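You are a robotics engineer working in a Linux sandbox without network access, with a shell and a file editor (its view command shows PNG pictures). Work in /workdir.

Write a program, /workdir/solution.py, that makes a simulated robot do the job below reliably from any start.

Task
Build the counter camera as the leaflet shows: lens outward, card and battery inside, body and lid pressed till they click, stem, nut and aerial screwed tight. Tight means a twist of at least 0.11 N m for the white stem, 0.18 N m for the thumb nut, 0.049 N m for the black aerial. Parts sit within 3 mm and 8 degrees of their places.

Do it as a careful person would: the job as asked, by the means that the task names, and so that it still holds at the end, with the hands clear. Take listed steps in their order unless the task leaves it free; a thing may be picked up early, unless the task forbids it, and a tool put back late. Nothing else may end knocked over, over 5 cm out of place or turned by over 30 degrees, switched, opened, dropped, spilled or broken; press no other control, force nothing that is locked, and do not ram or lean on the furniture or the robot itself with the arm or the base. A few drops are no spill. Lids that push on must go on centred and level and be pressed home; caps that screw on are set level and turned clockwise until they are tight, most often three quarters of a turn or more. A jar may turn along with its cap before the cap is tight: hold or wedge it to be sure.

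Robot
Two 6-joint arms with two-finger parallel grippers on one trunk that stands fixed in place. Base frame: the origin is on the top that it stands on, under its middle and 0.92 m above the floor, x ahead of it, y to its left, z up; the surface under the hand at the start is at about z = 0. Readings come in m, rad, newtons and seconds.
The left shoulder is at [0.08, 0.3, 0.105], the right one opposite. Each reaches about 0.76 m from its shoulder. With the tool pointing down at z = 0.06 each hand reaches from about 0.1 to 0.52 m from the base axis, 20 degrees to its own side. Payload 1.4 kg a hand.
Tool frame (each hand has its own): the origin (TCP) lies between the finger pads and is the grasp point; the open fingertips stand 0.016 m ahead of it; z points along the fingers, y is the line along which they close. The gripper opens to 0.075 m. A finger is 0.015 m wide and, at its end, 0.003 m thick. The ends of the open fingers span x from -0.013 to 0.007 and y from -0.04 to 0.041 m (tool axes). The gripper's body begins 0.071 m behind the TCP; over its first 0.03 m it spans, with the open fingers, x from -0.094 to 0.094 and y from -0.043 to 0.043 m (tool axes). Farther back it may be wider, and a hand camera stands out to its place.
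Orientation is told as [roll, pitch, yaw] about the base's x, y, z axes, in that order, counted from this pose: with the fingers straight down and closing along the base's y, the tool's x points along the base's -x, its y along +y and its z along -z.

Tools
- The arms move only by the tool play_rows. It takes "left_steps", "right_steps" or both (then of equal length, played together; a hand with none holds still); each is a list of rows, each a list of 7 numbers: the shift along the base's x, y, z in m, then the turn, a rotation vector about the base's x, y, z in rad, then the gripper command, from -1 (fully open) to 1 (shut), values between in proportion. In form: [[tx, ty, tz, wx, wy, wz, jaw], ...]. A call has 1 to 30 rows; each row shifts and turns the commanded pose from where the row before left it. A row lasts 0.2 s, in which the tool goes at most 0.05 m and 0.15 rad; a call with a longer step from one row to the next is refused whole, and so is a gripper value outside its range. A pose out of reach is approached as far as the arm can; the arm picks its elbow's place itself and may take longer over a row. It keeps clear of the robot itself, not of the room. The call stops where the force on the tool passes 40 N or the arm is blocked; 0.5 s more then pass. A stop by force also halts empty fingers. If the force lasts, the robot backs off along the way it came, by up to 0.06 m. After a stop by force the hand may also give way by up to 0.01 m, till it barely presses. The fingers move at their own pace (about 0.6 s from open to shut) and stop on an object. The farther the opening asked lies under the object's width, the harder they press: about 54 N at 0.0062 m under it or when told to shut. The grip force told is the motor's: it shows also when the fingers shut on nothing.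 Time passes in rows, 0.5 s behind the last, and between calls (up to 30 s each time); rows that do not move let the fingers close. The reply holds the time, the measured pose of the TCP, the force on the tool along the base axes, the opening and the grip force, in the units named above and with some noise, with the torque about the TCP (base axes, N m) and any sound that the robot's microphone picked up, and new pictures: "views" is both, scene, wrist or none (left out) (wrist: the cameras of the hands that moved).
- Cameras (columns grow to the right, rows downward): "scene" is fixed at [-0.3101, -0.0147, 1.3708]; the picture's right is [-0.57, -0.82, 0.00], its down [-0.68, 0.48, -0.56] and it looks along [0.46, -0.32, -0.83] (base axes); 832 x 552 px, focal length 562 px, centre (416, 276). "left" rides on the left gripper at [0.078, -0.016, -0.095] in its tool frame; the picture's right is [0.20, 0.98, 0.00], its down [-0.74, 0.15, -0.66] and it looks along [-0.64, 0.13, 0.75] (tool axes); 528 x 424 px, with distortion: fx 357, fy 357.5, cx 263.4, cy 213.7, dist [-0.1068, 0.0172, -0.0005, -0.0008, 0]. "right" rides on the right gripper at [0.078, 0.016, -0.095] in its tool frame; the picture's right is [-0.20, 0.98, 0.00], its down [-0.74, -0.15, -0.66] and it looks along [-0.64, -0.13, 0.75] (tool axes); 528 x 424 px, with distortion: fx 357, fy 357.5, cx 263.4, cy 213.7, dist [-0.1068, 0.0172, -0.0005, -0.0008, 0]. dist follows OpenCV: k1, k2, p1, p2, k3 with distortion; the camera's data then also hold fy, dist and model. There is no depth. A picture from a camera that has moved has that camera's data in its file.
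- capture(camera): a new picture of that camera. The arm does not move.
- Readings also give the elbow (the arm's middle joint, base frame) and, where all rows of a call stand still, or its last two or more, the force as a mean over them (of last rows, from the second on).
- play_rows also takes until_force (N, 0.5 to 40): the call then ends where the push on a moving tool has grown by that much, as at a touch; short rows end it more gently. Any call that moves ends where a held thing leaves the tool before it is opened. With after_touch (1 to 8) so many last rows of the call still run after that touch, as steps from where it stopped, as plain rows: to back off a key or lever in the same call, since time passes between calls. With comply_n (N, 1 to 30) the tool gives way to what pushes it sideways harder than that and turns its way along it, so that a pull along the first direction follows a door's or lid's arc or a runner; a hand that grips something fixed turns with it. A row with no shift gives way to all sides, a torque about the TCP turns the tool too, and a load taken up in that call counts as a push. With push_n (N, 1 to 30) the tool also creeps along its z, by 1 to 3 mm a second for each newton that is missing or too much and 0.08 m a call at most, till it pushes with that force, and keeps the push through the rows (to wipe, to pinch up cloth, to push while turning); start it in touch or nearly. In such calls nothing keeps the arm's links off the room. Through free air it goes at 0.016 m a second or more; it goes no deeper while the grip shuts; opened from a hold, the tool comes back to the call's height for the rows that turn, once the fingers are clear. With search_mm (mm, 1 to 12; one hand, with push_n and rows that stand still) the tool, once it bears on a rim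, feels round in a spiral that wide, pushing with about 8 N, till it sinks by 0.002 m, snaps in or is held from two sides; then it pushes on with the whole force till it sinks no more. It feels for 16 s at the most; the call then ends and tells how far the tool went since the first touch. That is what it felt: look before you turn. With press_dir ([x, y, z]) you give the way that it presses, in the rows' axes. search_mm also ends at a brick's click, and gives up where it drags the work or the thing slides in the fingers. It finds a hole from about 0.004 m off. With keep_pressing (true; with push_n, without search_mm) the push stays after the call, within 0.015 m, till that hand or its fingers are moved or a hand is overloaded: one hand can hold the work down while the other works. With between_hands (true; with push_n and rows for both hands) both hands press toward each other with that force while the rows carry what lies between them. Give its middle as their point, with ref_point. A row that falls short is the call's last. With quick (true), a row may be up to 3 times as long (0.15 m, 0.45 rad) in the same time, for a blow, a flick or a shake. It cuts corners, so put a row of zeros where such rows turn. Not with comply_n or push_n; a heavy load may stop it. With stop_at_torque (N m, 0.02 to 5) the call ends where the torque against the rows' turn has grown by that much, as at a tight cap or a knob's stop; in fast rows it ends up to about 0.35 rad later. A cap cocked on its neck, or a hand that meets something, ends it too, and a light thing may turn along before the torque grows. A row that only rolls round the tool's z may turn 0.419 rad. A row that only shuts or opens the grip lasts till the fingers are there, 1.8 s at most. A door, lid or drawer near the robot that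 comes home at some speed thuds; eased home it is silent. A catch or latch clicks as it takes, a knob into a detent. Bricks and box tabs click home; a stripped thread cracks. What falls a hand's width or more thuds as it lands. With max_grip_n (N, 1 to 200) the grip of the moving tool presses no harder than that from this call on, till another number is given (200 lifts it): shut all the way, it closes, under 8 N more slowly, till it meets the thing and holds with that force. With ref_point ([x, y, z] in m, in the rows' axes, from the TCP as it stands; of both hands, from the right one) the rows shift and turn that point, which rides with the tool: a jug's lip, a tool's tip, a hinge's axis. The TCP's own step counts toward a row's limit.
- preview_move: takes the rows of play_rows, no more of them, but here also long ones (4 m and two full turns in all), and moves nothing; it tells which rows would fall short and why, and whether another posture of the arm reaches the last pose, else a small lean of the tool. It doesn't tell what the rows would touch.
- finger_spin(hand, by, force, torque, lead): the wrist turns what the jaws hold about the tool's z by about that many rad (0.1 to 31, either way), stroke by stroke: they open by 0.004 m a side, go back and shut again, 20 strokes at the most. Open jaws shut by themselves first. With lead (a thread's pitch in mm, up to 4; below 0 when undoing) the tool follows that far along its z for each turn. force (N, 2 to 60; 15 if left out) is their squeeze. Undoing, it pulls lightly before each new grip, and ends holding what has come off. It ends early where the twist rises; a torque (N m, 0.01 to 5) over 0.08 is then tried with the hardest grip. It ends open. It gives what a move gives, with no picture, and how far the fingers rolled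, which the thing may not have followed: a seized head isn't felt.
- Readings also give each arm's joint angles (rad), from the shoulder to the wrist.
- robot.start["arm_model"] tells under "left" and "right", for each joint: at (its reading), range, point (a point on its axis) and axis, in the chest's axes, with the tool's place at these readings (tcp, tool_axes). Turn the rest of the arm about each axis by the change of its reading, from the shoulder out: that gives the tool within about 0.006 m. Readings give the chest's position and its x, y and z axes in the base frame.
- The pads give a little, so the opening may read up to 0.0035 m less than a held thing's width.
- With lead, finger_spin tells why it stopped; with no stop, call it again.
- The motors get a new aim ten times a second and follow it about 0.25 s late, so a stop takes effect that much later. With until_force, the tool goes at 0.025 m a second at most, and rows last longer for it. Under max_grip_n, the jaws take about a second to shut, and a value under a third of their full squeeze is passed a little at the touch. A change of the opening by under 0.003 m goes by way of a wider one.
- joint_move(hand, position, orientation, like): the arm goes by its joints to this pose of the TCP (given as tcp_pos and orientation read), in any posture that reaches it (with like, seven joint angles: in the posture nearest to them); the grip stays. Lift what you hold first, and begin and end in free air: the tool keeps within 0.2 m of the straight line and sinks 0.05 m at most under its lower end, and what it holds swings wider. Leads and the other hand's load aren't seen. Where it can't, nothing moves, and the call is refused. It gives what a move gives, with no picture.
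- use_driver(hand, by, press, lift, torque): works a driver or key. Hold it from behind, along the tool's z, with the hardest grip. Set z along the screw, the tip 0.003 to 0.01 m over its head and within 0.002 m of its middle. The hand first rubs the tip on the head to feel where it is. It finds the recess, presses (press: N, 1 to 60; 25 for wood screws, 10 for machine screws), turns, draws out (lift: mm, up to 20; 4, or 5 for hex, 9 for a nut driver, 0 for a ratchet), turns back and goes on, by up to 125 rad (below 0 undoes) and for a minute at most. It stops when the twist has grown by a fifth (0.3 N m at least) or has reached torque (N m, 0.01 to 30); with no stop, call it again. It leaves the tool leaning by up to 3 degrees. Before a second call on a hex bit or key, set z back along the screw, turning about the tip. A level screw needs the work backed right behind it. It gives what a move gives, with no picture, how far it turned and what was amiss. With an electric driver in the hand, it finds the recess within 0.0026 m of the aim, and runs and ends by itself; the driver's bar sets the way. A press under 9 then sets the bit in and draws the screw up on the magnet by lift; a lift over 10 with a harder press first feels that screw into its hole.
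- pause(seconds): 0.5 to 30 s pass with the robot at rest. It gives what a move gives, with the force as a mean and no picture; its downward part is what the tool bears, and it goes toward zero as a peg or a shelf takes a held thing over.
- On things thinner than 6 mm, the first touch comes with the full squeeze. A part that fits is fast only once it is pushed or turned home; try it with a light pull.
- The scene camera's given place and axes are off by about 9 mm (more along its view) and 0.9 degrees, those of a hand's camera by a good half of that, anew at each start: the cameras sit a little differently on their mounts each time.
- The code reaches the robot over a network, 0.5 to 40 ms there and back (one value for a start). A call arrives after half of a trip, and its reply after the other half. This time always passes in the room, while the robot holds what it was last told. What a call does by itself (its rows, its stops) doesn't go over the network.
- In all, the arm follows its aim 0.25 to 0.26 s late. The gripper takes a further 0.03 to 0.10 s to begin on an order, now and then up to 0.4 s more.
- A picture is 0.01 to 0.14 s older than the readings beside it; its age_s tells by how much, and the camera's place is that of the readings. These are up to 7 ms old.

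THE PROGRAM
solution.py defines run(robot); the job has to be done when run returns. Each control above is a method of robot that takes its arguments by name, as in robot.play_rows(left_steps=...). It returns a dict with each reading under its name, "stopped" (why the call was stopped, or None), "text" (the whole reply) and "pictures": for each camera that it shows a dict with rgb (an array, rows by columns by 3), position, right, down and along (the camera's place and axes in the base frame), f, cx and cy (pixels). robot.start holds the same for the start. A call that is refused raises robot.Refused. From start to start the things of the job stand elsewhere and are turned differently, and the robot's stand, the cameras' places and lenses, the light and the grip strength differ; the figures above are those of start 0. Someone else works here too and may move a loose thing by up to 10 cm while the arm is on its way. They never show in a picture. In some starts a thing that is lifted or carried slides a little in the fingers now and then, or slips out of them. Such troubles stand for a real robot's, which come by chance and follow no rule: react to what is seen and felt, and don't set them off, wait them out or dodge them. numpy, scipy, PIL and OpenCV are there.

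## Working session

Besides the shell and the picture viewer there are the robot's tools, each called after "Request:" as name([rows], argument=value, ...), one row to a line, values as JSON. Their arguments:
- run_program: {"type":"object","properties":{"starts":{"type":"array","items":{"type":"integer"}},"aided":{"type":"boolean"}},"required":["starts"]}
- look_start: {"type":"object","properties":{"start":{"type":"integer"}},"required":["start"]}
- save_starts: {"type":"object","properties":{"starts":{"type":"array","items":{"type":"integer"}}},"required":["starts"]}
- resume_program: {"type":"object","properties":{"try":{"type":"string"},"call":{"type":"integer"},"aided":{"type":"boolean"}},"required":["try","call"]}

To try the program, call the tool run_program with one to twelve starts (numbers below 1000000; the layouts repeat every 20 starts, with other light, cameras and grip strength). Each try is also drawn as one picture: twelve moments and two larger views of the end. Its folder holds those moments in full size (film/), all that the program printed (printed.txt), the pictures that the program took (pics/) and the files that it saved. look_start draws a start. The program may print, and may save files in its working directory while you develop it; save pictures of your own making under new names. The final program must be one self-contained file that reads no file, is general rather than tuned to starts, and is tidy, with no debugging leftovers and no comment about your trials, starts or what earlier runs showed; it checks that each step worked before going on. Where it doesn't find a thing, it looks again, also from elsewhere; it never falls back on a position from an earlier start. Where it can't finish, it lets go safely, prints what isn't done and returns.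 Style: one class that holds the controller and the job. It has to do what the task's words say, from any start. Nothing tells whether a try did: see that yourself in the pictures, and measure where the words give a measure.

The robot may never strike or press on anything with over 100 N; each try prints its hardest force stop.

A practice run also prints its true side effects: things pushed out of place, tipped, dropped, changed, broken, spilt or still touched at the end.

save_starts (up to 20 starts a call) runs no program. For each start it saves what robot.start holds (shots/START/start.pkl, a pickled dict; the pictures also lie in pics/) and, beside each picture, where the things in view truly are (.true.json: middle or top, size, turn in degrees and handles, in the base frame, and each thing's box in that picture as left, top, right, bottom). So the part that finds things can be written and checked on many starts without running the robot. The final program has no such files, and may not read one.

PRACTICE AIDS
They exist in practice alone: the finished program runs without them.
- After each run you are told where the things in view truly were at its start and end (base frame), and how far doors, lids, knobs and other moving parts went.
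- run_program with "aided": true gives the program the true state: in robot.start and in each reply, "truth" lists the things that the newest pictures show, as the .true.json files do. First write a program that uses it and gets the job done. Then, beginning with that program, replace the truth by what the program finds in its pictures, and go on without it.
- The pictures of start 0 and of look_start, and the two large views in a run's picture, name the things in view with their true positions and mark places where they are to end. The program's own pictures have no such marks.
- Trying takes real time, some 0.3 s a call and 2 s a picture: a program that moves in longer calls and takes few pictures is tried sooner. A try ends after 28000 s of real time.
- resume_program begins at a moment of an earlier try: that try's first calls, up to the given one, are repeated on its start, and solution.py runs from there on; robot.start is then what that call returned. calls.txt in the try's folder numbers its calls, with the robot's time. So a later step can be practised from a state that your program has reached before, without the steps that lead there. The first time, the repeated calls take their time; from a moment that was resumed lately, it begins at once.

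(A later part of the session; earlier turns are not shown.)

```bash
cd /workdir && cat src/b_find.py src/d_plan.py
```

```text
    # ------------------------------------------------------------ finding

    def is_lost(self, name):
        return self.trust.get(self.root(name), 1) <= 0

    def balance(self, hand, pic, screens):
        """Tells a picture's tints against those of the bare counter."""
        bare = self.unhidden(pic, place(inv(self.where((hand, 'camera'))), COUNTER), screens)
        samples = self.arms[hand].counter_tints
        if len(bare) > 25:
            samples.append(np.median(sample(pic.tints, project(pic, bare)), axis=0))
        pic.tints -= np.median(samples[-1 if len(bare) > 80 else -5:] or pic.tints.reshape(-1, 3), axis=0)

    def unhidden(self, pic, points, screens, name=None):
        points, screen = points[in_view(pic, points)], self.screen_for(name, screens)
        return points[~behind_solids(points, screen.planes).any(1) & ~behind_balls(points, screen.balls)]

    def colour_check(self, name, pic, frame, screens):
        """What share of a thing would show at a pose in camera axes, and how much of that has its colour."""
        points = self.unhidden(pic, place(frame, SHAPES[name].inner), screens, name)
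        match = likeness(name, sample(pic.tints, project(pic, points))).mean() if len(points) else 0
        return len(points) / len(SHAPES[name].inner), match

    def review(self, hand, pic, fits, screens):
        """Raises the trust in the places of things that a picture bears out, and lowers it for those it belies."""
        for name in self.known:
            if self.parent[name] is not None:
                continue
            needed = .55 if self.trust[name] >= 2 else RECOGNISED
            if any(fits[rider].good and fits[rider].quality > needed for rider in self.riders(name) if rider in fits):
                self.trust[name] = min(max(self.trust[name], 0) + 1, 4)
            elif name in fits:
                shown, match = self.colour_check(name, pic, self.relation(name, (hand, 'camera'))[0], screens)
                if shown > .4 and (self.trust[name] < 2 or fits[name].quality < .45):
                    self.trust[name] -= 4 if match < .12 else 1

    def settled(self, name):
        """The things whose places stand firm while this one is searched for."""
        return [other for other in self.known if other not in (name, RIVALS.get(name)) and not self.is_lost(other)]

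    def explained(self, name, hand, pic):
        """The pixels that show the fingers or a settled thing."""
        back = inv(self.where((hand, 'camera')))
        mask = silhouette(pic, self.form(hand), back @ self.where(hand))
        mask[int(.87 * len(mask)):] = True
        for other in self.settled(name):
            covered = silhouette(pic, SHAPES[other], back @ self.where(other))
            mask[covered] |= likeness(other, pic.tints[covered]) > .3
        return mask

    def may_stand(self, name, frames):
        """Which poses of a thing lie on a free part of the counter."""
        middles = place(frames, SHAPES[name].middle[None])[..., 0, :]
        free = (np.abs(middles[..., 1]) < .55) & (middles[..., 0] > .03) & (middles[..., 0] < .7)
        if name == 'leaflet':
            return free & (frames[..., 0, 1] > .9)
        for other in self.settled(name):
            if other != 'board' and (name, other) != ('card', 'block'):
                free &= distances(SHAPES[other], self.where(other), middles) > 0
        return free

    def evidence(self, name, pic, explained):
        """For each pixel, how much it speaks for a thing: a patch of its colour, not much larger than it is."""
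        match = likeness(name, pic.tints) * ~explained
        size = int(SHAPES[name].radius * pic.focal[0] / (150 * MM))
        match = cv2.morphologyEx(match, cv2.MORPH_CLOSE, np.ones((min(size // 5 + 1, 31),) * 2))
        around = cv2.blur(match, (2 * size, 2 * size), borderType=cv2.BORDER_CONSTANT) * (size < 200)
        return np.where(explained, np.maximum(match - .3, 0), match - .3 - .8 * around)

    def guesses(self, name, hand, pic):
        """A few poses on the counter at which a thing would cover a patch of its own colour."""
        form, camera, draw = SHAPES[name], self.where((hand, 'camera')), self.random
        evidence = self.evidence(name, pic, self.explained(name, hand, pic))
        pixels = np.argwhere(evidence > .1)[:, ::-1]
        if len(pixels) < 30:
            return []

        def score(frames):
            points = place(inv(camera) @ frames, form.inner).reshape(-1, len(form.inner), 3)
            values = sample(evidence, project(pic, points))[..., 0] * in_view(pic, points)
            return np.where(self.may_stand(name, frames), values.mean(1).reshape(frames.shape[:-2]), -1)

        count = 4000
        frames = yawed(draw.uniform(0, 2 * np.pi, count)) @ draw.choice(self.rests(name), count)
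        anchors = place(frames, draw.choice(form.inner, (count, 1)))[:, 0]
        sight = rays(pic, draw.choice(pixels, count)) @ camera[:3, :3].T
        lengths = (anchors[:, 2] - camera[2, 3]) / np.minimum(sight[:, 2], -1e-6)
        frames[:, :3, 3] += camera[:3, 3] + sight * lengths[:, None] - anchors
        frames = frames[(lengths > .08) & (lengths < .45) & self.may_stand(name, frames)][:1500]
        if not len(frames):
            return []
        frames, seeds = frames[np.argsort(-score(frames))], []
        while len(frames) and len(seeds) < 8:
            seeds.append(frames[0])
            middles = place(frames, form.middle[None])[:, 0]
            frames = frames[norm(middles - middles[0], axis=1) > .6 * form.girth]
        seeds = np.array(seeds)
        for scale in form.girth * np.array([.2, .15, .1, .06, .04, .02]):
            dx, dy, dz = draw.normal(size=(3, len(seeds), 40, 1)) * scale * (np.arange(40) > 0)[:, None]
            middles = place(seeds, form.middle[None])
            trials = pose(middles + dx * X + dy * Y, 1.5 * dz / form.radius * Z) @ pose(-middles) @ seeds[:, None]
            seeds = trials[np.arange(len(seeds)), score(trials).argmax(1)]
        scores, kept = score(seeds), []
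        for k in np.argsort(-scores):
            if scores[k] > .04 and all(norm(gap(seeds[k], other)[:3]) > .4 * form.girth for other in kept):
                kept.append(seeds[k])
        return kept[:3]

    def rests(self, name):
        return [np.eye(4)]

    def suppose(self, name, hand, pic, screens, guess):
        """Fits a thing to a picture in each of the turns in which it looks like a guess; returns the credible fits."""
        form, back = SHAPES[name], inv(self.where((hand, 'camera')))
        middle, fits = place(guess, form.middle[None])[0], []
        around = middle * (1, 1, 0) + yawed(spaced(0, 2 * np.pi, 24))[:, :3, 0] * (.7 * form.girth + 6 * MM)
        blue = likeness('board', sample(pic.tints, project(pic, place(back, around)))).mean()
        deviation = np.r_[(2 + 40 * form.radius,) * 2, .3, 2, 2, 150]
        if name in SEATS and name != 'body' and blue > .1:
            eye = inv(back)[:3, 3]
            guess = pose((eye - middle) * (8 * MM - min(guess[2, 3], 8 * MM)) / (eye - middle)[2]) @ guess
            middle, deviation[2:5] = place(guess, form.middle[None])[0], (4, *[150 if middle[2] < 15 * MM else 20] * 2)
        for turn in np.linspace(0, 2 * np.pi, LOOK_ALIKES.get(name, 1), endpoint=False):
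            frame = pose(middle, turn * Z) @ pose(-middle) @ guess
            about = inv(frame) @ pose(middle)
            fit = self.fit(name, hand, pic, screens, noise(deviation, about), frame)
            if fit is not None:
                fit.shown, match = self.colour_check(name, pic, fit.frame, screens)
                fit.merit = fit.quality - 5 / fit.count - .005 * fit.surprise
                fit.supposed, fit.deviation, fit.about = frame, np.r_[40, 40, deviation[2:5], 300], about
                if match > .25 and fit.good and (name != 'leaflet' or self.shows_side(pic, fit)):
                    fits.append(fit)
        return fits

    @staticmethod
    def shows_side(pic, fit):
        """Whether a fit of the leaflet takes in one of its sides, and not just lines that are printed on it."""
        inside, outside = (likeness('leaflet', sample(pic.tints, fit.seen.pixels + k * fit.seen.normal))
                           for k in (-6, 8))
        return (fit.hits & (np.abs(fit.seen.tangent[:, 0]) < .5) & (inside > outside + .3)).sum() > 7

    def adopt(self, name, hand, fit):
        """Takes a fit to show where a thing stands; a round foot is taken to have kept its turn."""
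        turn = heading(inv(fit.supposed) @ self.where(name)) if name == 'foot' else 0
        self.believe(name, None, fit.supposed, fit.deviation, fit.about)
        self.absorb(name, hand, fit)
        self.turn_frame(name, turn)
        self.trust[name] = 1

    def search_bearing(self, hand, pic):
        """Searches a picture for the way in which the arm points from the stem, with all that it carries."""
        name, before, merits = 'body' if 'body' in self.mounted else 'arm', self.value['arm'], {0: RECOGNISED - .05}
        swing = (0, 0, 0, 0, 0, 130)
        for turn in np.arange(1, 24) * 15 * DEG:
            self.value['arm'] = yawed(turn) @ before
            fit = self.fit(name, hand, pic, self.screens(hand), noise(swing, self.relation('stem', name)[0]))
            if fit is not None and fit.good:
                merits[turn] = fit.quality - 5 / fit.count - .005 * fit.surprise
        turn = max(merits, key=merits.get)
        self.value['arm'] = yawed(turn) @ before
        if turn:
            self.loosen('arm', swing, BOSS)
            self.study(hand, pic)

    def search(self, hand, pic, fits):
        """Searches a picture for the things whose places are not known, or whose turn it does not bear out."""
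        swinging = [fits[name] for name in self.riders('arm') if name in fits and name in self.mounted]
        if swinging and not any(fit.good for fit in swinging) and not self.is_lost('foot'):
            self.search_bearing(hand, pic)
        for name in COLOURS:
            askew = name in LOOK_ALIKES and name in fits and fits[name].quality < .8
            if self.parent[name] is not None or not (self.is_lost(name) or askew):
                continue
            planes, balls = self.screens(hand)
            screens = {key: planes[key] for key in self.settled(name) + list(SIDE)}, balls
            guesses = self.guesses(name, hand, pic) if self.is_lost(name) else [self.where(name)]
            found = [fit for guess in guesses for fit in self.suppose(name, hand, pic, screens, guess)]
            best = max(found, key=lambda fit: fit.merit, default=None)
            if best is None or best.merit < RECOGNISED - .05 or best.shown < LEAST_SHOWN.get(name, .75):
                continue
            points = place(self.where((hand, 'camera')) @ best.frame, SHAPES[name].inner)
            ousted = [other for other in (name, RIVALS.get(name)) if other in self.known and not self.is_lost(other)
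                      and distances(SHAPES[other], self.where(other), points).min() < 0]
            if all(other in fits and self.parent[other] is None and best.merit > fits[other].quality for other in ousted):
                for other in ousted:
                    self.known.remove(other)
                    self.trust[other] = 0
                self.adopt(name, hand, best)

    # ------------------------------------------------------------ planning

    def ease(self, hand, tools, widths, things, load=np.zeros((0, 3))):
        """How well each column of tool poses suits a hand with its jaws so wide; below 0: not at all."""
        q, margins = self.joints_for(hand, tools)
        ease = np.minimum(margins.min(0) - .05, .25) / .25
        ease[(np.abs(q[..., 4] - np.pi / 2) > 1.25).any(0)] = -1
        widths = np.broadcast_to(widths, ease.shape)
        for width in np.unique(widths):
            chosen = np.flatnonzero((ease > 0) & (widths == width))
            if len(chosen):
                tips, arm = self.room(hand, q[:, chosen], min(width, OPEN), load, things)
                free = np.minimum((tips + 2 * MM) / (4 * MM), arm / (12 * MM)).reshape(len(tools), -1).min(0)
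                ease[chosen] = np.minimum(ease[chosen], free - .4)
        return ease

    def pick_ease(self, hand, name, frame, things):
        """How well each grip suits a part that lies at a pose."""
        ways = grips(name)
        tools = lifted(np.array([0, HOVER, 2.5 * HOVER]))[:, None] @ frame @ ways.tools
        return self.ease(hand, tools, ways.widths + 2 * GAPE, things)

    def seat_ease(self, hand, name, frame, things):
        """How well each grip suits for taking a part down to its seat, in the best of its turns."""
        ways, seat = grips(name), SEATS[name]
        rises = np.array([seat.drop, seat.hover]) * MM
        ease = self.ease(hand, frame @ lifted(rises)[:, None] @ ways.tools, ways.widths + GAPE, things)
        alike = np.abs(wrapped(ways.yaws[:, None] - ways.yaws, seat.period * DEG)) < 1e-3
        return np.where(alike & (ways.pitches[:, None] == ways.pitches), ease, -1).max(1)

    def stroke_plan(self, name):
        """The hand and the tool poses, in clockwise order, for the longest stroke around a part on its seat."""
        ways, things, plans = grips(name), self.surroundings(without=[name]), []
        over = SHAPES[name].corners[:, 2].max() - GRIPS[name].at[2] * MM + 1.3 * HOVER
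        longest = 3 if name in self.done else 10
        tools = pose(self.seat(name)[:3, 3]) @ lifted(np.array([0, 5 * MM, over]))[:, None] @ ways.tools
        for hand in SIDE:
            ease, access = (self.ease(hand, poses, ways.widths + 2 * GAPE, things) for poses in (tools[:2], tools[2:]))
            for pitch in np.unique(ways.pitches):
                ring = np.tile(np.flatnonzero(ways.pitches == pitch)[::-1], 2)
                for first, length in itertools.product(range(len(ALL_ROUND)), range(3, longest + 1)):
                    run = ring[first:first + length]
                    if ease[run].min() > .2 and access[run].max() > 0:
                        worth = np.log(length) + .3 * ease[run].min() + .1 * ease[run].mean() - pitch
                        plans.append(Record(hand=hand, tools=ways.tools[run], over=over, door=access[run].argmax(),
                                            worth=worth))
        require(plans, f'no hand has room to turn the {name}')
        return max(plans, key=lambda plan: plan.worth)

    def bearing_worth(self, bearing, lying):
        """How well the rest of the job goes with the arm pointing that way."""
        frames = {'foot': pose(self.where('foot')[:3, 3], bearing * Z)}
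        stand, worth = self.surroundings(without=SEATS), 0
        for name, seat in SEATS.items():
            frames[name] = frames[seat.on] @ pose(np.multiply(seat.at, MM))
            if name not in ('stem', 'nut'):
                later = list(SEATS)[list(SEATS).index(name) + 1:]
                things = stand + [(SHAPES[other], self.where(other)) for other in later]
                seated = {hand: self.seat_ease(hand, name, frames[name], things) - grips(name).costs for hand in SIDE}
                direct = max(np.minimum(seated[hand], lying[name][hand]).max() for hand in SIDE)
                relayed = max(ease.max() for ease in seated.values()) - (2 if name == 'card' else .7)
                ease = max(direct, relayed)
                aside = norm(self.where(name)[:2, 3] - frames['arm'][:2, 3] + .03 * frames['arm'][:2, 1])
                worth += ease - 2 * (ease < -.5) - (name != 'arm') * max(0, 1 - aside / .1) * 3
            stand = stand + [(SHAPES[name], frames[name])]
        return worth

    def choose_bearing(self):
        """Turns the frame of the round stem, and with it all later seats, the way that suits best."""
        lying = {name: {hand: self.pick_ease(hand, name, self.where(name), self.surroundings(without=[name]))
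                        - grips(name).costs for hand in SIDE} for name in SEATS if name not in ('stem', 'nut')}
        bearings = np.arange(18) * 20 * DEG
        worth = np.array([self.bearing_worth(bearing, lying) for bearing in bearings])
        best = bearings[(worth + .5 * np.roll(worth, 1) + .2 * np.roll(worth, -1)).argmax()]
        self.turn_frame('stem', best - heading(self.where('stem')))

    def turn_frame(self, name, angle):
        """Takes the frame of a symmetric thing to be turned about its axis."""
        self.value[name], back = self.value[name] @ yawed(angle), adjoint(yawed(-angle))
        self.cov[self.slot[name]] = back @ self.cov[self.slot[name]]
        self.cov[:, self.slot[name]] = self.cov[:, self.slot[name]] @ back.T

    def transfer_plan(self, name):
        """The hand and grip to take a part with, and a place to set it down on the way if it needs one."""
        things, costs = self.surroundings(without=[name]), grips(name).costs
        lying = np.array([self.pick_ease(hand, name, self.where(name), things) for hand in SIDE])
        seated = np.array([self.seat_ease(hand, name, self.seat(name), things) for hand in SIDE])

        def best(first, second):
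            ease = np.minimum(first, second)
            worth = np.where(ease > 0, ease - costs, -9)
            side, choice = np.unravel_index(worth.argmax(), worth.shape)
            return Record(hand=list(SIDE)[side], choice=choice, worth=worth.max(), relay=None)

        plans = [best(lying, seated)]
        if plans[0].worth < .1 and name != 'card':
            for spot in self.free_spots(name, things):
                relay = np.array([self.pick_ease(hand, name, spot, things) for hand in SIDE])
                plan = best(lying, relay)
                plan.relay, plan.worth = spot, min(plan.worth, best(relay, seated).worth) - .7
                plans.append(plan)
        plan = max(plans, key=lambda plan: plan.worth)
        require(plan.worth > -5, f'no hand gets the {name} to its seat')
        return plan

    def easiest(self, tools, widths, things, costs):
        """The hand and the index of the tool pose that is easiest to come down to from above."""
        tools = lifted(np.array([0, HOVER, 2.5 * HOVER]))[:, None] @ tools
        ease = np.array([self.ease(hand, tools, widths, things) for hand in SIDE])
        require(ease.max() > 0, 'no hand has room to get there')
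        way = np.array([norm(gap(self.where(hand), tools[0])[:, 3:], axis=1) for hand in SIDE])
        side, choice = np.unravel_index(np.where(ease > 0, ease - costs - .05 * way, -9).argmax(), ease.shape)
        return list(SIDE)[side], choice

    def free_spots(self, name, things, count=40):
        """Poses on the bare counter, in reach of the arms, where a part has room around it."""
        spots = np.c_[self.random.uniform((.17, -.17), (.45, .35), (600, 2)), np.zeros(600)]
        columns = spots[:, None] + np.outer([5, 40, 100, 150], MM * Z)
        free = np.min([distances(form, frame, columns).min(1) for form, frame in things], axis=0)
        spots = spots[np.argsort(-np.minimum(free - SHAPES[name].radius, 40 * MM), kind='stable')[:count]]
        return pose(spots, np.outer(self.random.uniform(0, 2 * np.pi, count), Z))

    def seat(self, name):
        """The pose of a part that sits in its place."""
        return self.where(SEATS[name].on) @ pose(np.multiply(SEATS[name].at, MM))
```

```bash
cd /workdir && cat src/c_motion.py
```

```text
    def look(self, *hands, searching=False):
        """Corrects the belief by a picture from each hand; tells for the things in sight whether they are borne out."""
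        seen = {}
        for hand in hands:
            pic = self.snap(hand)
            fits = self.study(hand, pic)
            seen.update({name: fit.good for name, fit in fits.items()
                         if (fit.good or fit.count > 30) and not seen.get(name)})
            if searching:
                self.search(hand, pic, fits)
        return seen

    def snap(self, hand):
        return picture(self.call('capture', camera=hand)['pictures'][hand])

    # ------------------------------------------------------------ room

    def riders(self, name):
        """A thing and all that is mounted on it."""
        return [name] + [rider for other in self.known if self.parent[other] == name for rider in self.riders(other)]

    def load(self, hand):
        """Points on all that a hand carries, in its tool frame."""
        return np.vstack([np.zeros((0, 3))] + [place(self.relation(name, hand)[0], SHAPES[name].skin)
                                               for name in self.riders(hand)[1:]])

    def surroundings(self, hand=None, without=()):
        """Shapes and poses of all that stands on the counter, less what the hand carries."""
        skipped = (self.riders(hand) if hand else []) + list(without)
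        return [(SHAPES[name], self.where(name)) for name in self.known if name not in skipped] + self.zones

    def room(self, hand, q, width=None, load=None, things=None):
        """The least clearance at each posture, for the fingers with their load and for the arm."""
        arm = self.arms[hand]
        tool, balls = self.posture(hand, np.reshape(q, (-1, 6)))
        skin = np.vstack([fingers(round(width or arm.width, 3)).skin, self.load(hand) if load is None else load])
        points = np.concatenate([balls, place(tool, skin)], 1)
        free = points[..., 2].copy()
        for form, frame in self.surroundings(hand) if things is None else things:
            free = np.minimum(free, distances(form, frame, points))
        count = len(arm.radii)
        gripper = slice(count - len(GRIPPER), count)
        upper_arm = norm(balls[:, gripper, None] - balls[:, None, :3], axis=-1) - arm.radii[:3] + 10 * MM
        free[:, gripper] = np.minimum(free[:, gripper], upper_arm.min(-1))
        return free[:, count:].min(1), (free[:, :count] - arm.radii).min(1)

    def cover(self, hand, q):
        """Balls that cover an arm with its fingers and load at each posture."""
        arm = self.arms[hand]
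        tool, balls = self.posture(hand, np.reshape(q, (-1, 6)))
        skin = np.vstack([fingers(round(arm.width, 3)).skin[::9], self.load(hand)[::12]])
        return np.concatenate([balls, place(tool, skin)], 1), np.r_[arm.radii, np.full(len(skin), 8 * MM)]

    def apart(self, hand, q):
        """The clearance at each posture from the other arm and from the postures that it has claimed."""
        mate = self.arms[OTHER[hand]]
        points, radii = self.cover(hand, q)
        free = np.full(len(points), np.inf)
        others, sizes = self.cover(OTHER[hand], np.vstack([mate.q, mate.claim]))
        for centres in others:
            gaps = cdist(points.reshape(-1, 3), centres) - sizes
            free = np.minimum(free, (gaps.min(1).reshape(len(points), -1) - radii).min(1))
        return free - 8 * MM

    def claim(self, hand, postures):
        """Keeps the other arm out of the postures in which a hand is about to work."""
        arm, mate = self.arms[hand], OTHER[hand]
        self.arms[mate].claim, arm.claim = np.zeros((2, 0, 6))
        if self.apart(hand, postures).min() < 10 * MM:
            self.park(mate)
        arm.claim = np.reshape(postures, (-1, 6))

    def between(self, start, end, step=.05):
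        count = int(np.abs(end - start).max() / step) + 1
        return start + np.outer(np.arange(1, count + 1) / count, end - start)

    def route(self, hand, goal, width):
        """Postures to pass on a free way to the goal, high over the counter; None if there is none."""
        arm, things = self.arms[hand], self.surroundings(hand)
        ends, load = np.array([arm.q, goal]), self.load(hand)
        load = np.vstack([load, load[::2] - SAG * self.where(hand)[2, :3]])

        def free(q):
            return np.min([*self.room(hand, q, width, load, things), self.apart(hand, q)], axis=0)

        places, slack = self.posture(hand, ends)[0][:, :3, 3], free(ends) - 1.5 * MM

        def passable(q):
            tool = self.posture(hand, q)[0]
            away = norm(tool[:, None, :3, 3] - places, axis=2)
            needed = np.minimum((slack + .15 * away).min(1), 16 * MM)
            aside = norm(tool[:, None, :2, 3] - places[:, :2], axis=2)
            high = np.minimum((places[:, 2] + .8 * aside - 10 * MM).min(1), .12)
            return (free(q) > needed) & (tool[:, 2, 3] > high)

        def clear(start, end):
            return passable(self.between(start, end)).all()

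        if clear(*ends):
            return [goal]
        raised = self.posture(hand, ends)[0][:, None] + lifted(np.linspace(.02, .12, 4)) - np.eye(4)
        above = self.joints_for(hand, raised, ends[:, None])[0].reshape(-1, 6)
        mixes = ends[0] + self.random.random((300, 1)) * (ends[1] - ends[0])
        scatter = self.random.normal(size=(300, 6)) * (.3, .35, .35, .4, .4, .5) * np.linspace(.3, 1.5, 300)[:, None]
        stops = np.vstack([above, mixes + scatter - (0, .15, .1, .1, 0, 0), REST])
        stops = stops.clip(arm.limits[0] + .08, arm.limits[1] - .08)
        stops = stops[passable(stops)]
        nodes = np.vstack([ends, stops])
        lengths = norm((nodes[:, None] - nodes) * (1.5, 1.5, 1.2, .8, .6, .4), axis=2) + .1
        checked = set()
        for _ in range(250):
            before = shortest_path(lengths, indices=0, return_predecessors=True)[1]
            way = [1]
            while way[-1] > 0:
                way.append(before[way[-1]])
            if way[-1] < 0:
                break
            blocked = next((leg for leg in zip(way, way[1:])
                            if leg not in checked and not (clear(*nodes[list(leg)]) and not checked.add(leg))), None)
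            if blocked is None:
                return list(nodes[way[-2::-1]])
            lengths[blocked] = lengths[blocked[::-1]] = np.inf
        return None

    # ------------------------------------------------------------ moving

    def call(self, tool, **arguments):
        reply = getattr(self.robot, tool)(**arguments)
        if 'left_tcp_pos' in reply:
            self.take_readings(reply)
            sounds = ' '.join(re.findall(r'heard: (.*)', reply['text']))
            self.latches += sounds.count('snap') - sounds.count('pop')
        return reply

    def rows(self, hand, postures):
        """Rows that take the commanded pose through the postures, and the pose where they end."""
        arm = self.arms[hand]
        poses = np.concatenate([[arm.aim], self.chain(hand, np.array(postures) + arm.trim).tool])
        turns = rotvec(poses[1:] @ inv(poses[:-1]))
        shifts = np.diff(poses[:, :3, 3], axis=0)
        parts = np.ceil(np.maximum(norm(shifts, axis=1) / .049, norm(turns, axis=1) / .148)).clip(1).astype(int)
        rows = np.c_[shifts / parts[:, None], turns / parts[:, None], np.full(len(parts), 1 - 2 * arm.jaw / OPEN)]
        return np.repeat(rows, parts, axis=0), poses[-1]

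    def play(self, hand, postures, **options):
        """Moves through the postures; tells whether the arm got to the end."""
        arm = self.arms[hand]
        rows, arm.aim = self.rows(hand, postures)
        for first in range(0, len(rows), 30):
            reply = self.call('play_rows', **{hand + '_steps': rows[first:first + 30].tolist()}, **options)
            if re.search('commanded pose|out of reach', reply['text']):
                arm.aim, arm.trim, arm.tied = self.read_pose(hand), np.zeros(6), False
                if arm.holds and 'left the tool' in reply['text']:
                    self.lose(hand)
                return False
        return True

    def commanded(self, hand):
        arm = self.arms[hand]
        return self.ideal_joints(hand, arm.aim, arm.q)[0] - arm.trim

    def travel(self, hand, goal, jaw=None):
        """Takes the arm to a posture by a free way; the other arm makes room if need be, unless it is at work."""
        arm = self.arms[hand]
        width = arm.width if arm.holds else max(arm.width, jaw or 0)
        way = self.route(hand, goal, width)
        if way is None and not len(self.arms[OTHER[hand]].claim) and self.park(OTHER[hand]):
            way = self.route(hand, goal, width)
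        if way is None:
            return False
        arm.trim = np.zeros(6)
        postures, start = [], self.commanded(hand)
        for end in way:
            fine = np.vstack([start, self.between(start, end, .02)])
            tools = self.chain(hand, fine).tool
            steps = np.abs(gap(tools[:-1], tools[1:]))
            pace = np.maximum(norm(steps[:, :3], axis=1) / .04, norm(steps[:, 3:], axis=1) / .135).max() * len(steps)
            count = int(pace) + 2
            postures += list(start + np.outer(np.r_[(np.arange(1, count) - .4) / (count - .8), 1], end - start))
            start = end
        jaw = arm.jaw if arm.holds or jaw is None else jaw
        arm.jaw = max(arm.jaw, jaw)
        if not self.play(hand, postures + [goal]):
            return False
        if not arm.tied:
            self.tie(hand)
        return jaw == arm.jaw or self.set_jaw(hand, jaw)

    def tie(self, hand):
        """Makes the commanded pose, which a stop leaves a little uncertain, a known one again."""
        arm = self.arms[hand]
        turn = Rotation.from_matrix((arm.aim @ FINGERS_DOWN)[:3, :3]).as_euler('xyz')
        with contextlib.suppress(self.robot.Refused):
            self.call('joint_move', hand=hand, position=arm.aim[:3, 3].tolist(), orientation=turn.tolist(),
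                      like=self.reply[hand + '_joint angles'])
            arm.tied = True

    def park(self, hand):
        """Takes an arm out of the way; tells whether it had to move for that."""
        arm = self.arms[hand]
        arm.claim = np.zeros((0, 6))
        if norm(arm.q - REST) < .1 or self.route(hand, REST, arm.width) is None:
            return False
        return self.travel(hand, REST)

    def line(self, hand, target, step=10 * MM, **options):
        """Moves the tool straight to a true pose."""
        start = self.commanded(hand)
        begin = self.posture(hand, start)[0]
        way = gap(begin, target)
        count = int(max(norm(way[:3]) / step, norm(way[3:]) / .1)) + 1
        shares = np.arange(1, count + 1)[:, None] / count
        postures, margins = self.joints_for(hand, begin @ pose(shares * way[:3], shares * way[3:]), start)
        if margins.min() < -.5:
            return False
        low, high = self.arms[hand].limits
        return self.play(hand, postures.clip(low + .02, high - .02), **options)

    def settle(self, hand, target, point=PAD, tolerance=.8 * MM, tries=5):
        """Nudges the command till the readings put a point of the tool where the target has it."""
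        arm = self.arms[hand]
        goal = self.joints_for(hand, target, arm.q)[0]
        for _ in range(tries):
            miss = place(self.where(hand), point[None]) - place(target, point[None])
            if norm(miss * (1, 1, .5)) < tolerance and norm(gap(self.where(hand), target)[3:]) < .02:
                return True
            arm.trim = (self.commanded(hand) + arm.trim - goal + .9 * (goal - arm.q)).clip(-.02, .02)
            self.play(hand, [goal])
        return False

    def bear(self, hand, posture, force, point=PAD):
        """Leans the soft arm from a posture so that a point of the tool bears straight down with that force."""
        now = self.chain(hand, posture)
        levers = np.cross(now.axes, place(now.tool, point[None])[0] - now.points)[:, 2]
        self.arms[hand].trim = np.zeros(6)
        self.play(hand, self.between(self.commanded(hand), posture - force * levers / STIFFNESS, .012))

    def ascend(self, hand, height):
        """Raises the tool straight up, and makes up for what it falls short."""
        target = lifted(height) @ self.where(hand)
        self.line(hand, target)
        short = target[2, 3] - self.where(hand)[2, 3]
        if short > 4 * MM:
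            self.line(hand, lifted(short) @ target)

    def set_jaw(self, hand, width, **options):
        self.arms[hand].jaw = min(width, OPEN)
        return self.play(hand, [self.commanded(hand)], **options)

    def wake(self):
        """Raises both hands from where they start and takes them aside."""
        for hand in SIDE:
            self.line(hand, lifted(28 * MM) @ self.where(hand))
            self.play(hand, list(self.between(self.commanded(hand), REST, .06)))
            self.tie(hand)

    # ------------------------------------------------------------ viewpoints

    def viewpoints(self, hand, point, distance, elevation, rows=(70, 150), count=900):
        """Postures with room around them from which a hand's camera sees a point."""
        draw = self.random.uniform
        up, about = draw(*elevation, count) * DEG, draw(-np.pi, np.pi, count)
        sight = np.c_[np.cos(up) * np.cos(about), np.cos(up) * np.sin(about), -np.sin(up)]
        ray = rays(self.lens, np.c_[draw(230, 300, count), draw(*rows, count)])
        axis = np.cross(ray, sight)
        aimed = pose(turn=unit(axis) * np.arctan2(norm(axis, axis=1), (ray * sight).sum(1))[:, None])
        cameras = pose(point - sight * draw(*distance, (count, 1)), sight * draw(-np.pi, np.pi, (count, 1))) @ aimed
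        tools = cameras @ inv(self.value[hand, 'camera'])
        q, margins = self.joints_for(hand, tools)
        kept = np.flatnonzero((margins > .08) & (np.abs(q[:, 4] - np.pi / 2) < 1.2) & (tools[:, 2, 3] > .1))
        if len(kept):
            kept = kept[np.min([*self.room(hand, q[kept], OPEN), self.apart(hand, q[kept])], axis=0) > 22 * MM]
        return q[kept], cameras[kept]

    def view(self, hand, name, viewer, point):
        """Goes to where the camera learns most about a thing's pose against another, at a point."""
        arm = self.arms[hand]
        postures, cameras = self.viewpoints(hand, point, (.13, .33), (8, 65), (40, 190), 4000)
        screens, back = self.screens(hand), self.where((hand, 'camera'))
        about = adjoint(inv(self.where(name)) @ pose(point))
        sight = cameras[:, :3, 3] - point
        crossing = norm(np.cross(unit(sight), unit(self.where((OTHER[hand], 'camera'))[:3, 3] - point)), axis=1)
        order = np.argsort(norm(sight, axis=1) / .1 - 2 * crossing + .3 * norm(postures - arm.q, axis=1))[:30]
        worth = []
        for q, camera in zip(postures[order], cameras[order]):
            change = inv(camera) @ back
            planes = {key: p if key == hand else moved_planes(p, change, 0) for key, p in screens[0].items()}
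            moved = planes, np.c_[place(change, screens[1][:, :3]), screens[1][:, 3]]
            blur = np.zeros((6, 6))
            for thing in (name, viewer):
                seen = outline(self.lens, SHAPES[thing], inv(camera) @ self.where(thing), self.screen_for(thing, moved))
                rows = seen.rows[seen.rim] @ adjoint(inv(self.where(thing)) @ self.where(name)) @ about
                blur += inv(rows.T @ rows + np.diag(1 / np.square([4e-3] * 3 + [.05] * 3)))
            own = unit(self.where((OTHER[hand], 'camera'))[:3, 3] - point) @ self.where(name)[:3, :3]
            worth.append(-np.log(own @ blur[:3, :3] @ own + .1 * blur[:3, :3].trace()) - .15 * norm(q - arm.q))
        return any(self.travel(hand, postures[order[k]], OPEN) for k in np.argsort(worth)[::-1][:3])

    def glance(self, interest):
        """Looks from where a free hand sees most of the counter's cells of interest; returns the cells seen."""
        options = []
        for hand, arm in self.arms.items():
            points = self.random.choice(COUNTER, 1500, p=interest / interest.sum())
            mate = self.arms[OTHER[hand]]
            balls = self.posture(OTHER[hand], mate.q)[1]
            for q, camera in list(zip(*self.viewpoints(hand, points, (.24, .36), (45, 85), count=len(points))))[:60]:
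                cells = place(inv(camera), COUNTER)
                seen = (np.abs(project(self.lens, cells) - (264, 125)) < (215, 85)).all(1) & (norm(cells, axis=1) < .4)
                seen[seen] = ~behind_balls(cells[seen], np.c_[place(inv(camera), balls), mate.radii])
                way = norm(q - arm.q)
                if way > .2:
                    options.append((interest @ seen / (2 + way) * (.2 if arm.holds else 1), hand, q, seen))
        for _, hand, q, seen in sorted(options, key=lambda option: -option[0])[:4]:
            if self.travel(hand, q, OPEN):
                self.look(hand, searching=True)
                return seen
        for hand in SIDE:
            self.park(hand)
        return np.zeros(len(COUNTER), bool)

    def find(self, *names):
        """Looks around, first near their last places, till two pictures agree on where each of these things is."""
        unseen = np.ones(len(COUNTER))
        for _ in range(30 + 4 * len(names)):
            missing = [name for name in names if self.trust[self.root(name)] < 2]
            if not missing:
                return
            interest = unseen * (1 if any(map(self.is_lost, missing)) else 1e-3)
            for name in set(missing) & set(self.known):
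                away = distances(SHAPES[name], self.where(name), COUNTER)
                near = away < away.min() + 15 * MM
                interest += 8 * unseen * (away < .11) if self.is_lost(name) else 40 * near / near.sum() * unseen ** .3
            for arm in self.arms.values():
                arm.claim = np.zeros((0, 6))
            unseen[self.glance(interest)] *= .25
        raise RuntimeError('found no ' + ' and no '.join(missing))

    def survey(self):
        """Finds all things of the job, keeping high over the counter till their places are known."""
        with contextlib.suppress(RuntimeError):
            self.find(*SHAPES)
        self.find('leaflet', 'foot', *SEATS)
        edge = min(place(self.where(name), SHAPES[name].corners)[:, 1].min() for name in SEATS) - 30 * MM
        self.zones = [(zone, np.eye(4)) for zone in KEEP_OUT] + [(GOODS, pose(min(edge, -.28) * Y))]
```

```bash
cd /workdir && cat src/e_job.py
```

```text
    # ------------------------------------------------------------ handling

    def headroom(self, name, tool):
        """How far open fingers at a tool pose have to rise to be well clear of a part."""
        top = place(self.where(name), SHAPES[name].corners)[:, 2].max()
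        return np.clip(top - place(tool, PAD[None])[0, 2] + 1.4 * HOVER, HOVER, 3 * HOVER)

    def arrive(self, hand, tools, jaw=None):
        """Travels to the first of the tool poses, and keeps the other arm clear of them all."""
        postures = self.joints_for(hand, tools)[0]
        self.claim(hand, postures)
        require(self.travel(hand, postures[0], jaw), f'the {hand} arm found no free way')

    def confirm(self, name, hand):
        """Looks at a part that a hand is about to touch; if it is not there, it has to be found anew."""
        if not self.look(hand, searching=True).get(name):
            self.trust[self.root(name)] = min(self.trust[self.root(name)], 1)
            raise RuntimeError(f'the {name} was not where it had been seen')

    def grasp(self, hand, name, grip, width):
        """Comes down on a part and shuts the fingers on it, with the tool at a pose in the part's frame."""
        arm = self.arms[hand]
        planned = self.where(name)
        rise = self.headroom(name, planned @ grip)
        self.arrive(hand, lifted(np.array([rise, 0])) @ planned @ grip, min(width + 2 * GAPE + 6 * MM, OPEN))
        self.loosen(self.root(name), (1, 1, 0, 0, 0, 10))
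        self.confirm(name, hand)
        if norm(gap(planned @ grip, self.where(name) @ grip) * (1, 1, 1, .05, .05, .05)) > 12 * MM:
            raise RuntimeError(f'the {name} has moved')
        self.line(hand, lifted(rise) @ self.where(name) @ grip)
        require(self.line(hand, self.where(name) @ grip, until_force=15), f'the fingers met something at the {name}')
        self.confirm(name, hand)
        self.settle(hand, self.where(name) @ grip, tolerance=1.2 * MM)
        self.set_jaw(hand, 0, max_grip_n=GRIPS[name].squeeze)
        if not -4.5 * MM < arm.width - width < 2.5 * MM:
            self.set_jaw(hand, width + 2 * GAPE)
            self.trust[self.root(name)] = 1
            raise RuntimeError(f'the fingers missed the {name}')

    def pick(self, hand, name, choice):
        """Takes a part and lifts it; the pads centre it and set it square."""
        grip, pad = grips(name).tools[choice], pose(PAD)
        self.grasp(hand, name, grip, grips(name).widths[choice])
        slip = gap(pad, self.relation(name, hand)[0] @ grip @ pad) * (1, 0, 1, 0, 1, 0)
        self.believe(name, hand, pad @ pose(slip[:3], slip[3:]) @ inv(grip @ pad), IN_HAND, grip @ pad)
        self.arms[hand].holds = name
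        self.ascend(hand, HOVER + SAG)

    def let_go(self, hand, parent):
        """Opens the fingers a little; the part stays with the parent."""
        arm = self.arms[hand]
        name, arm.holds = arm.holds, None
        self.hand_over(name, parent)
        self.set_jaw(hand, arm.width + GAPE + 2 * MM)

    def withdraw(self, hand, name):
        self.ascend(hand, self.headroom(name, self.where(hand)))

    def ground(self, name, deviation):
        """Believes a part to stand on the counter, straight under where it was."""
        frame = self.where(name)
        self.believe(name, None, pose(frame[:3, 3] * (1, 1, 0), heading(frame) * Z), deviation)

    def mislay(self, name):
        """Notes that a part has fallen and has to be searched for."""
        self.ground(name, ON_COUNTER)
        self.trust[name] = 0

    def lose(self, hand):
        name, self.arms[hand].holds = self.arms[hand].holds, None
        self.mislay(name)
        raise RuntimeError(f'the {name} slipped out of the fingers')

    def put_down(self, hand, spot):
        """Sets the held part down on the counter."""
        name = self.arms[hand].holds
        self.arrive(hand, lifted(np.array([HOVER + SAG, 0])) @ spot @ inv(self.value[name]))
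        self.look(hand)
        self.line(hand, lifted(-1.5 * MM) @ spot @ inv(self.value[name]), until_force=10)
        self.let_go(hand, None)
        self.ground(name, (3, 3, .3, 2, 2, 50))
        self.withdraw(hand, name)

    def fetch(self, name):
        """Gets a part into a hand in a way that suits its seat; returns that hand."""
        for _ in range(3):
            if self.parent[name] in SIDE:
                break
            self.find(name, 'foot')
            plan = self.transfer_plan(name)
            self.pick(plan.hand, name, plan.choice)
            if plan.relay is not None:
                self.put_down(plan.hand, plan.relay)
        require(self.parent[name] in SIDE, f'no grip on the {name} suits its seat')
        return self.parent[name]

    # ------------------------------------------------------------ fitting

    def held_over(self, hand, rises):
        """Tool poses that hold the hand's part at these heights over its seat."""
        name = self.arms[hand].holds
        return self.seat(name) @ lifted(rises) @ inv(self.value[name])

    def rise(self, name):
        return gap(self.seat(name), self.where(name))[2]

    def approach(self, hand):
        """Carries the held part over its seat, turned the easiest way; returns the hands whose cameras watch."""
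        arm = self.arms[hand]
        name, seat = arm.holds, SEATS[arm.holds]
        rises = np.array([seat.hover + .7 * SAG / MM, seat.entry, seat.drop]) * MM
        turns = np.arange(0, 360, seat.period) * DEG
        tools = self.seat(name) @ lifted(rises)[:, None] @ yawed(turns) @ inv(self.value[name])
        ease = self.ease(hand, tools, arm.width + GAPE, self.surroundings(hand))
        twist = np.abs(self.joints_for(hand, tools[0])[0][:, 5])
        self.turn_frame(name, -turns[(ease - .1 * twist).argmax()])
        self.arrive(hand, self.held_over(hand, rises))
        self.loosen(name, IN_HAND, inv(self.value[name]) @ pose(PAD))
        self.look(hand)
        mouth = place(self.seat(name), np.array([[*GRIPS[name].at[:2], seat.entry]]) * MM)[0]
        return [hand] + [OTHER[hand]] * self.view(OTHER[hand], name, seat.on, mouth)

    def watch(self, name, cameras):
        """Looks at a part and at what it goes on, which has to be where it is believed to be."""
        seen = self.look(*cameras)
        carriers = self.mounted if SEATS[name].on in ('foot', 'stem') else self.riders('arm')
        verdicts = [seen[other] for other in carriers if other in seen and other != name]
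        if verdicts and not any(verdicts):
            self.trust['foot'] = min(self.trust['foot'], 1)
            raise RuntimeError(f'the {SEATS[name].on} was not where it had been seen')
        return seen.get(name)

    def line_up(self, hand, cameras, aside):
        """Brings the held part to rest just over the mouth of its seat, by what the cameras see."""
        name = self.arms[hand].holds
        entry = SEATS[name].entry * MM
        for clear in (7 * MM, 3 * MM, 3 * MM):
            require(self.watch(name, cameras), f'the {name} was not seen in the fingers')
            miss = gap(aside @ self.seat(name) @ lifted(entry), self.where(name))
            require(norm(miss[:2]) < 2 * HOVER, f'the {name} is not over its seat')
            if norm(miss[:2]) < .8 * MM and miss[2] < 5 * MM and norm(miss[3:]) < .025:
                break
            clear = min(clear, max(miss[2], 3 * MM))
            target = aside @ self.held_over(hand, entry + clear)
            if norm(miss[:3] - clear * Z) > 3 * MM:
                self.line(hand, target, 4 * MM)
            self.settle(hand, target, self.value[name][:3, 3], clear / 5, 3)

    def feel_in(self, hand, aside):
        """Lowers the held part onto the mouth of its seat and bears on it a little; tells whether it sank in."""
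        arm = self.arms[hand]
        name, seat = arm.holds, SEATS[arm.holds]
        inside = (seat.entry - min(3, (seat.entry - seat.drop) / 2)) * MM
        self.line(hand, aside @ self.held_over(hand, (seat.entry - 4) * MM), 2 * MM)
        for force in (5, 8):
            if self.rise(name) > inside:
                self.bear(hand, arm.q, force, self.value[name][:3, 3])
        return self.rise(name) < inside

    def lower(self, hand, cameras):
        """Lets the held part down into its seat; if it lands on the rim, it is tried a little to each side."""
        arm = self.arms[hand]
        name, seat = arm.holds, SEATS[arm.holds]
        for attempt in range(7):
            aside = pose(1.2 * MM * (attempt > 1) * yawed(2.5 * attempt)[:3, 0])
            self.line_up(hand, cameras, aside)
            if self.feel_in(hand, aside):
                if self.rise(name) > (seat.drop + 1) * MM:
                    self.descend(hand, self.rise(name) - seat.drop * MM)
                self.look(*cameras)
                if self.rise(name) < max(seat.drop + 3.5, .5 * seat.entry) * MM:
                    return
            arm.trim = np.zeros(6)
            self.line(hand, lifted((seat.entry + 5) * MM - self.rise(name)) @ self.where(hand))
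            self.loosen(name, IN_HAND, inv(self.value[name]) @ pose(PAD))
            self.loosen('foot', (1, 1, 0, 0, 0, 20))
        raise RuntimeError(f'the {name} did not go into its seat')

    def descend(self, hand, depth):
        """Takes a part that has entered its seat straight down from where it is, so as not to pry at the seat."""
        self.arms[hand].trim = np.zeros(6)
        self.line(hand, pose(-depth * self.seat(self.arms[hand].holds)[:3, 2]) @ self.where(hand), 3 * MM, until_force=12)

    def take_seated(self, name, rise, deviation):
        """Believes a part to be centred on its seat; only the stem's frame and the arm are free to turn there."""
        seat = SEATS[name]
        turn = heading(inv(self.seat(name)) @ self.where(name)) * (name in ('stem', 'arm'))
        relative = yawed(turn) @ pose(np.multiply(seat.at, MM)) @ lifted(rise)
        self.believe(name, seat.on, relative, deviation, BOSS if name == 'arm' else np.eye(4))

    def install(self, name):
        """Fetches a part, puts it into its seat and lets go of it."""
        if name in self.mounted:
            return
        hand = self.fetch(name)
        self.find('foot')
        cameras = self.approach(hand)
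        self.lower(hand, cameras)
        if name == 'body':
            require(self.press(hand, PAD, 1), 'the body did not click')
        self.let_go(hand, SEATS[name].on)
        self.take_seated(name, np.clip(self.rise(name), 0, SEATS[name].drop * MM),
                         (.3, .3, 1, 70, 20, 60) if name == 'arm' else (.3, .3, 2.5, 8, 8, 8))
        self.mounted.append(name)
        self.withdraw(hand, name)
        if all(self.look(*cameras).get(name) is False for _ in range(2)) and self.is_gone(name, cameras[-1]):
            self.mounted.remove(name)
            self.mislay(name)
            raise RuntimeError(f'the {name} did not stay on its seat')

    def is_gone(self, name, hand):
        """Whether a camera plainly sees something of another colour where a part should be."""
        pic, screens = self.snap(hand), self.screens(hand)
        self.balance(hand, pic, screens)
        shown, match = self.colour_check(name, pic, self.relation(name, (hand, 'camera'))[0], screens)
        return shown > .4 and match < .12

    # ------------------------------------------------------------ latches

    def press(self, hand, point, latches):
        """Bears down harder and harder till so many latches have been heard to take; tells whether they have."""
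        posture = self.arms[hand].q
        for force in (4, 8, 12, 15, 18, 20):
            if self.latches >= latches:
                break
            self.bear(hand, posture, force, point)
        self.bear(hand, self.arms[hand].q, 0)
        return self.latches >= latches

    def press_lid(self):
        """Presses the middle of the lid with the tips of the shut fingers, which cannot pry at the body."""
        self.find('foot')
        yaws, pitches = np.array(list(itertools.product(np.arange(12) * 30 * DEG, PITCHES))).T
        touches = lifted(SHAPES['lid'].corners[:, 2].max()) @ pointing(yaws, pitches) @ pose(-TIP)
        hand, choice = self.easiest(self.where('lid') @ touches, MM, self.surroundings(without=LATCHED), pitches)
        touch = touches[choice]
        self.arrive(hand, lifted(np.array([HOVER, 0])) @ self.where('lid') @ touch, 0)
        self.confirm('lid', hand)
        self.line(hand, lifted(3 * MM) @ self.where('lid') @ touch)
        self.settle(hand, lifted(2 * MM) @ self.where('lid') @ touch, TIP, 2 * MM, 3)
        self.line(hand, lifted(-MM) @ self.where('lid') @ touch)
        self.press(hand, TIP, len(LATCHED))
        self.ascend(hand, 2 * HOVER)

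    def rearm(self, handle, height):
        """Lifts a part a little and sets it back, without which a latch that has let go does not take again."""
        self.find('foot')
        ways, things = grips(handle), self.surroundings(without=[handle])
        hand, choice = self.easiest(self.where(handle) @ ways.tools, ways.widths + 2 * GAPE, things, ways.costs)
        self.grasp(hand, handle, ways.tools[choice], ways.widths[choice])
        arm, start = self.arms[hand], self.where(hand)[2, 3]
        self.set_jaw(hand, 0, max_grip_n=40)
        posture = arm.q
        for force in range(4, 14):
            if self.where(hand)[2, 3] < start + height:
                self.bear(hand, posture, -force)
        for force in (0, 3) if handle == 'aerial' else (0, 4, 7, 10):
            if self.unlatched():
                self.bear(hand, posture, force)
        self.bear(hand, arm.q, 0)
        self.set_jaw(hand, ways.widths[choice] + 2 * GAPE)
        self.withdraw(hand, handle)

    def unlatched(self):
        return self.latches < sum(name in self.mounted for name in LATCHED)

    def latch(self):
        """Sees to it that the body and the lid, as far as they are on, have clicked and not come loose since."""
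        lifts = [('lid', 5), ('aerial', 8), ('lid', 6), ('aerial', 10)] if 'lid' in self.mounted else [('body', 5)]
        for handle, height in [(None, 0)] + lifts:
            if not self.unlatched():
                return
            ready = handle is None or handle in self.mounted and self.attempt(self.rearm, handle, height * MM)
            if ready and self.unlatched() and 'lid' in self.mounted:
                self.press_lid()
        require(not self.unlatched(), 'a latch did not take')

    # ------------------------------------------------------------ screwing

    def ring(self, name, plan, rises):
        """The tool poses of a stroke around a part at these heights over its seat, and their postures."""
        tools = pose(self.seat(name)[:3, 3]) @ lifted(rises * np.ones(len(plan.tools))) @ plan.tools
        return tools, self.joints_for(plan.hand, tools)[0]

    def stroke(self, name, plan, squeeze):
        """Grips a part, turns it clockwise and goes back open; tells whether the twist stopped it at once."""
        hand, width = plan.hand, GRIPS[name].width * MM
        rise = np.clip(self.rise(name), 0, 8 * MM)
        tools, postures = self.ring(name, plan, rise - np.linspace(0, MM, len(plan.tools)))
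        self.settle(hand, tools[0], tolerance=1.2 * MM, tries=3)
        self.set_jaw(hand, 0, max_grip_n=squeeze)
        require(abs(self.arms[hand].width - width) < 5 * MM, f'the fingers missed the {name}')
        self.play(hand, postures[1:], stop_at_torque=THREADS[name].twist)
        stiff = 'torque' in (self.reply['stopped'] or '')
        reached = norm(postures - self.arms[hand].q, axis=1).argmin()
        self.set_jaw(hand, width + 2 * GAPE)
        self.play(hand, self.ring(name, plan, rise)[1][reached::-1])
        self.loosen(name, (0, 0, .7, 0, 0, 0))
        self.loosen('foot', (1, 1, 0, 0, 0, 20))
        if name == 'nut':
            self.loosen('arm', (0, 0, 0, 20, 5, 100), BOSS)
        return stiff and reached < 4

    def screw(self, name):
        """Turns a part, stroke by stroke, till it is down and the twist tells twice running that it is tight."""
        self.find('foot')
        plan = self.stroke_plan(name)
        hand, door, over = plan.hand, plan.door, self.ring(name, plan, plan.over)[0]
        self.arrive(hand, np.concatenate([over[[door]], self.ring(name, plan, 0)[0]]),
                    GRIPS[name].width * MM + 2 * GAPE + 2 * MM)
        cameras = [hand] + [OTHER[hand]] * self.view(OTHER[hand], name, SEATS[name].on, self.seat(name)[:3, 3])
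        self.watch(name, cameras)
        require(self.line(hand, self.ring(name, plan, self.rise(name))[0][door], until_force=15),
                f'the fingers met something at the {name}')
        self.play(hand, self.ring(name, plan, self.rise(name))[1][door::-1])
        tight, turned, bearing = 0, 0, heading(self.where('arm'))
        for _ in range(45):
            stiff = self.stroke(name, plan, THREADS[name].squeeze * np.clip(turned / (2 * np.pi), 1, 2))
            self.watch(name, cameras)
            down = self.rise(name) < 1.5 * MM
            tight = tight + 1 if stiff and down else 0
            turned += down * len(plan.tools) * 15 * DEG
            swung = name in self.done and abs(wrapped(heading(self.where('arm')) - bearing)) > 20 * DEG
            if tight == 2 or swung:
                break
        self.play(hand, self.ring(name, plan, 0)[1][:door + 1])
        self.ascend(hand, plan.over)
        require(tight == 2, f'the {name} did not come tight')
        for part in ['arm'] * (name == 'nut') + [name]:
            self.take_seated(part, 0, (.3, .3, .5, 8, 8, 30 if part == 'arm' else 8))

    def retighten(self):
        """Tightens the nut again, and the stem through it, if the work on the arm has turned that backwards."""
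        if wrapped(self.bearings[-1] - np.array(self.bearings)).max() > 4 * DEG:
            self.done.remove('stem')
            self.persist(self.screw, 'nut')
            self.persist(self.latch)
            self.done.append('stem')

    # ------------------------------------------------------------ the job

    def back_off(self):
        """Lifts any hand that is down among the things, opening it first unless it carries a part."""
        for hand, arm in self.arms.items():
            if min(self.room(hand, arm.q))[0] < 12 * MM:
                arm.trim = np.zeros(6)
                if not arm.holds and arm.jaw < arm.width - MM:
                    self.set_jaw(hand, arm.width + 2 * GAPE)
                self.ascend(hand, 2 * HOVER)
            arm.claim = np.zeros((0, 6))

    def attempt(self, step, *arguments):
        """Does a step, or gets back into free air if it breaks off; tells whether it worked."""
        try:
            step(*arguments)
            return True
        except (RuntimeError, self.robot.Refused) as setback:
            print('Setback:', setback)
        with contextlib.suppress(RuntimeError, self.robot.Refused):
            self.back_off()
        return False

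    def persist(self, step, *arguments):
        """Does a step, and begins it anew each time that it breaks off."""
        require(any(self.attempt(step, *arguments) for _ in range(7)), 'too many setbacks')

    def assemble(self, name):
        """Does the leaflet's step for one part."""
        if name == 'arm':
            self.choose_bearing()
        self.persist(self.install, name)
        if name in THREADS:
            self.persist(self.screw, name)
        self.persist(self.latch)
        self.done.append(name)
        if 'nut' in self.done:
            self.bearings.append(heading(self.where('arm')))

    def stand_back(self):
        """Sets down whatever is still in a hand and takes both arms out of the way."""
        for hand, arm in self.arms.items():
            with contextlib.suppress(RuntimeError, self.robot.Refused):
                if arm.holds:
                    name, things = arm.holds, self.surroundings(hand)
                    spots = self.free_spots(name, things)
                    self.put_down(hand, spots[self.ease(hand, spots[None] @ inv(self.value[name]), arm.width, things).argmax()])
            with contextlib.suppress(RuntimeError, self.robot.Refused):
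                self.park(hand)

    def build(self):
        """Does the whole job, or as much of it as can be done, and says what is left."""
        try:
            self.wake()
            self.survey()
            for name in SEATS:
                self.assemble(name)
            self.retighten()
            print('The camera is built.')
        except (RuntimeError, self.robot.Refused) as reason:
            print(f'Giving up: {reason}. Not done:', ', '.join(name for name in SEATS if name not in self.done))
        self.stand_back()


def run(robot):
    CameraBuilder(robot).build()
```

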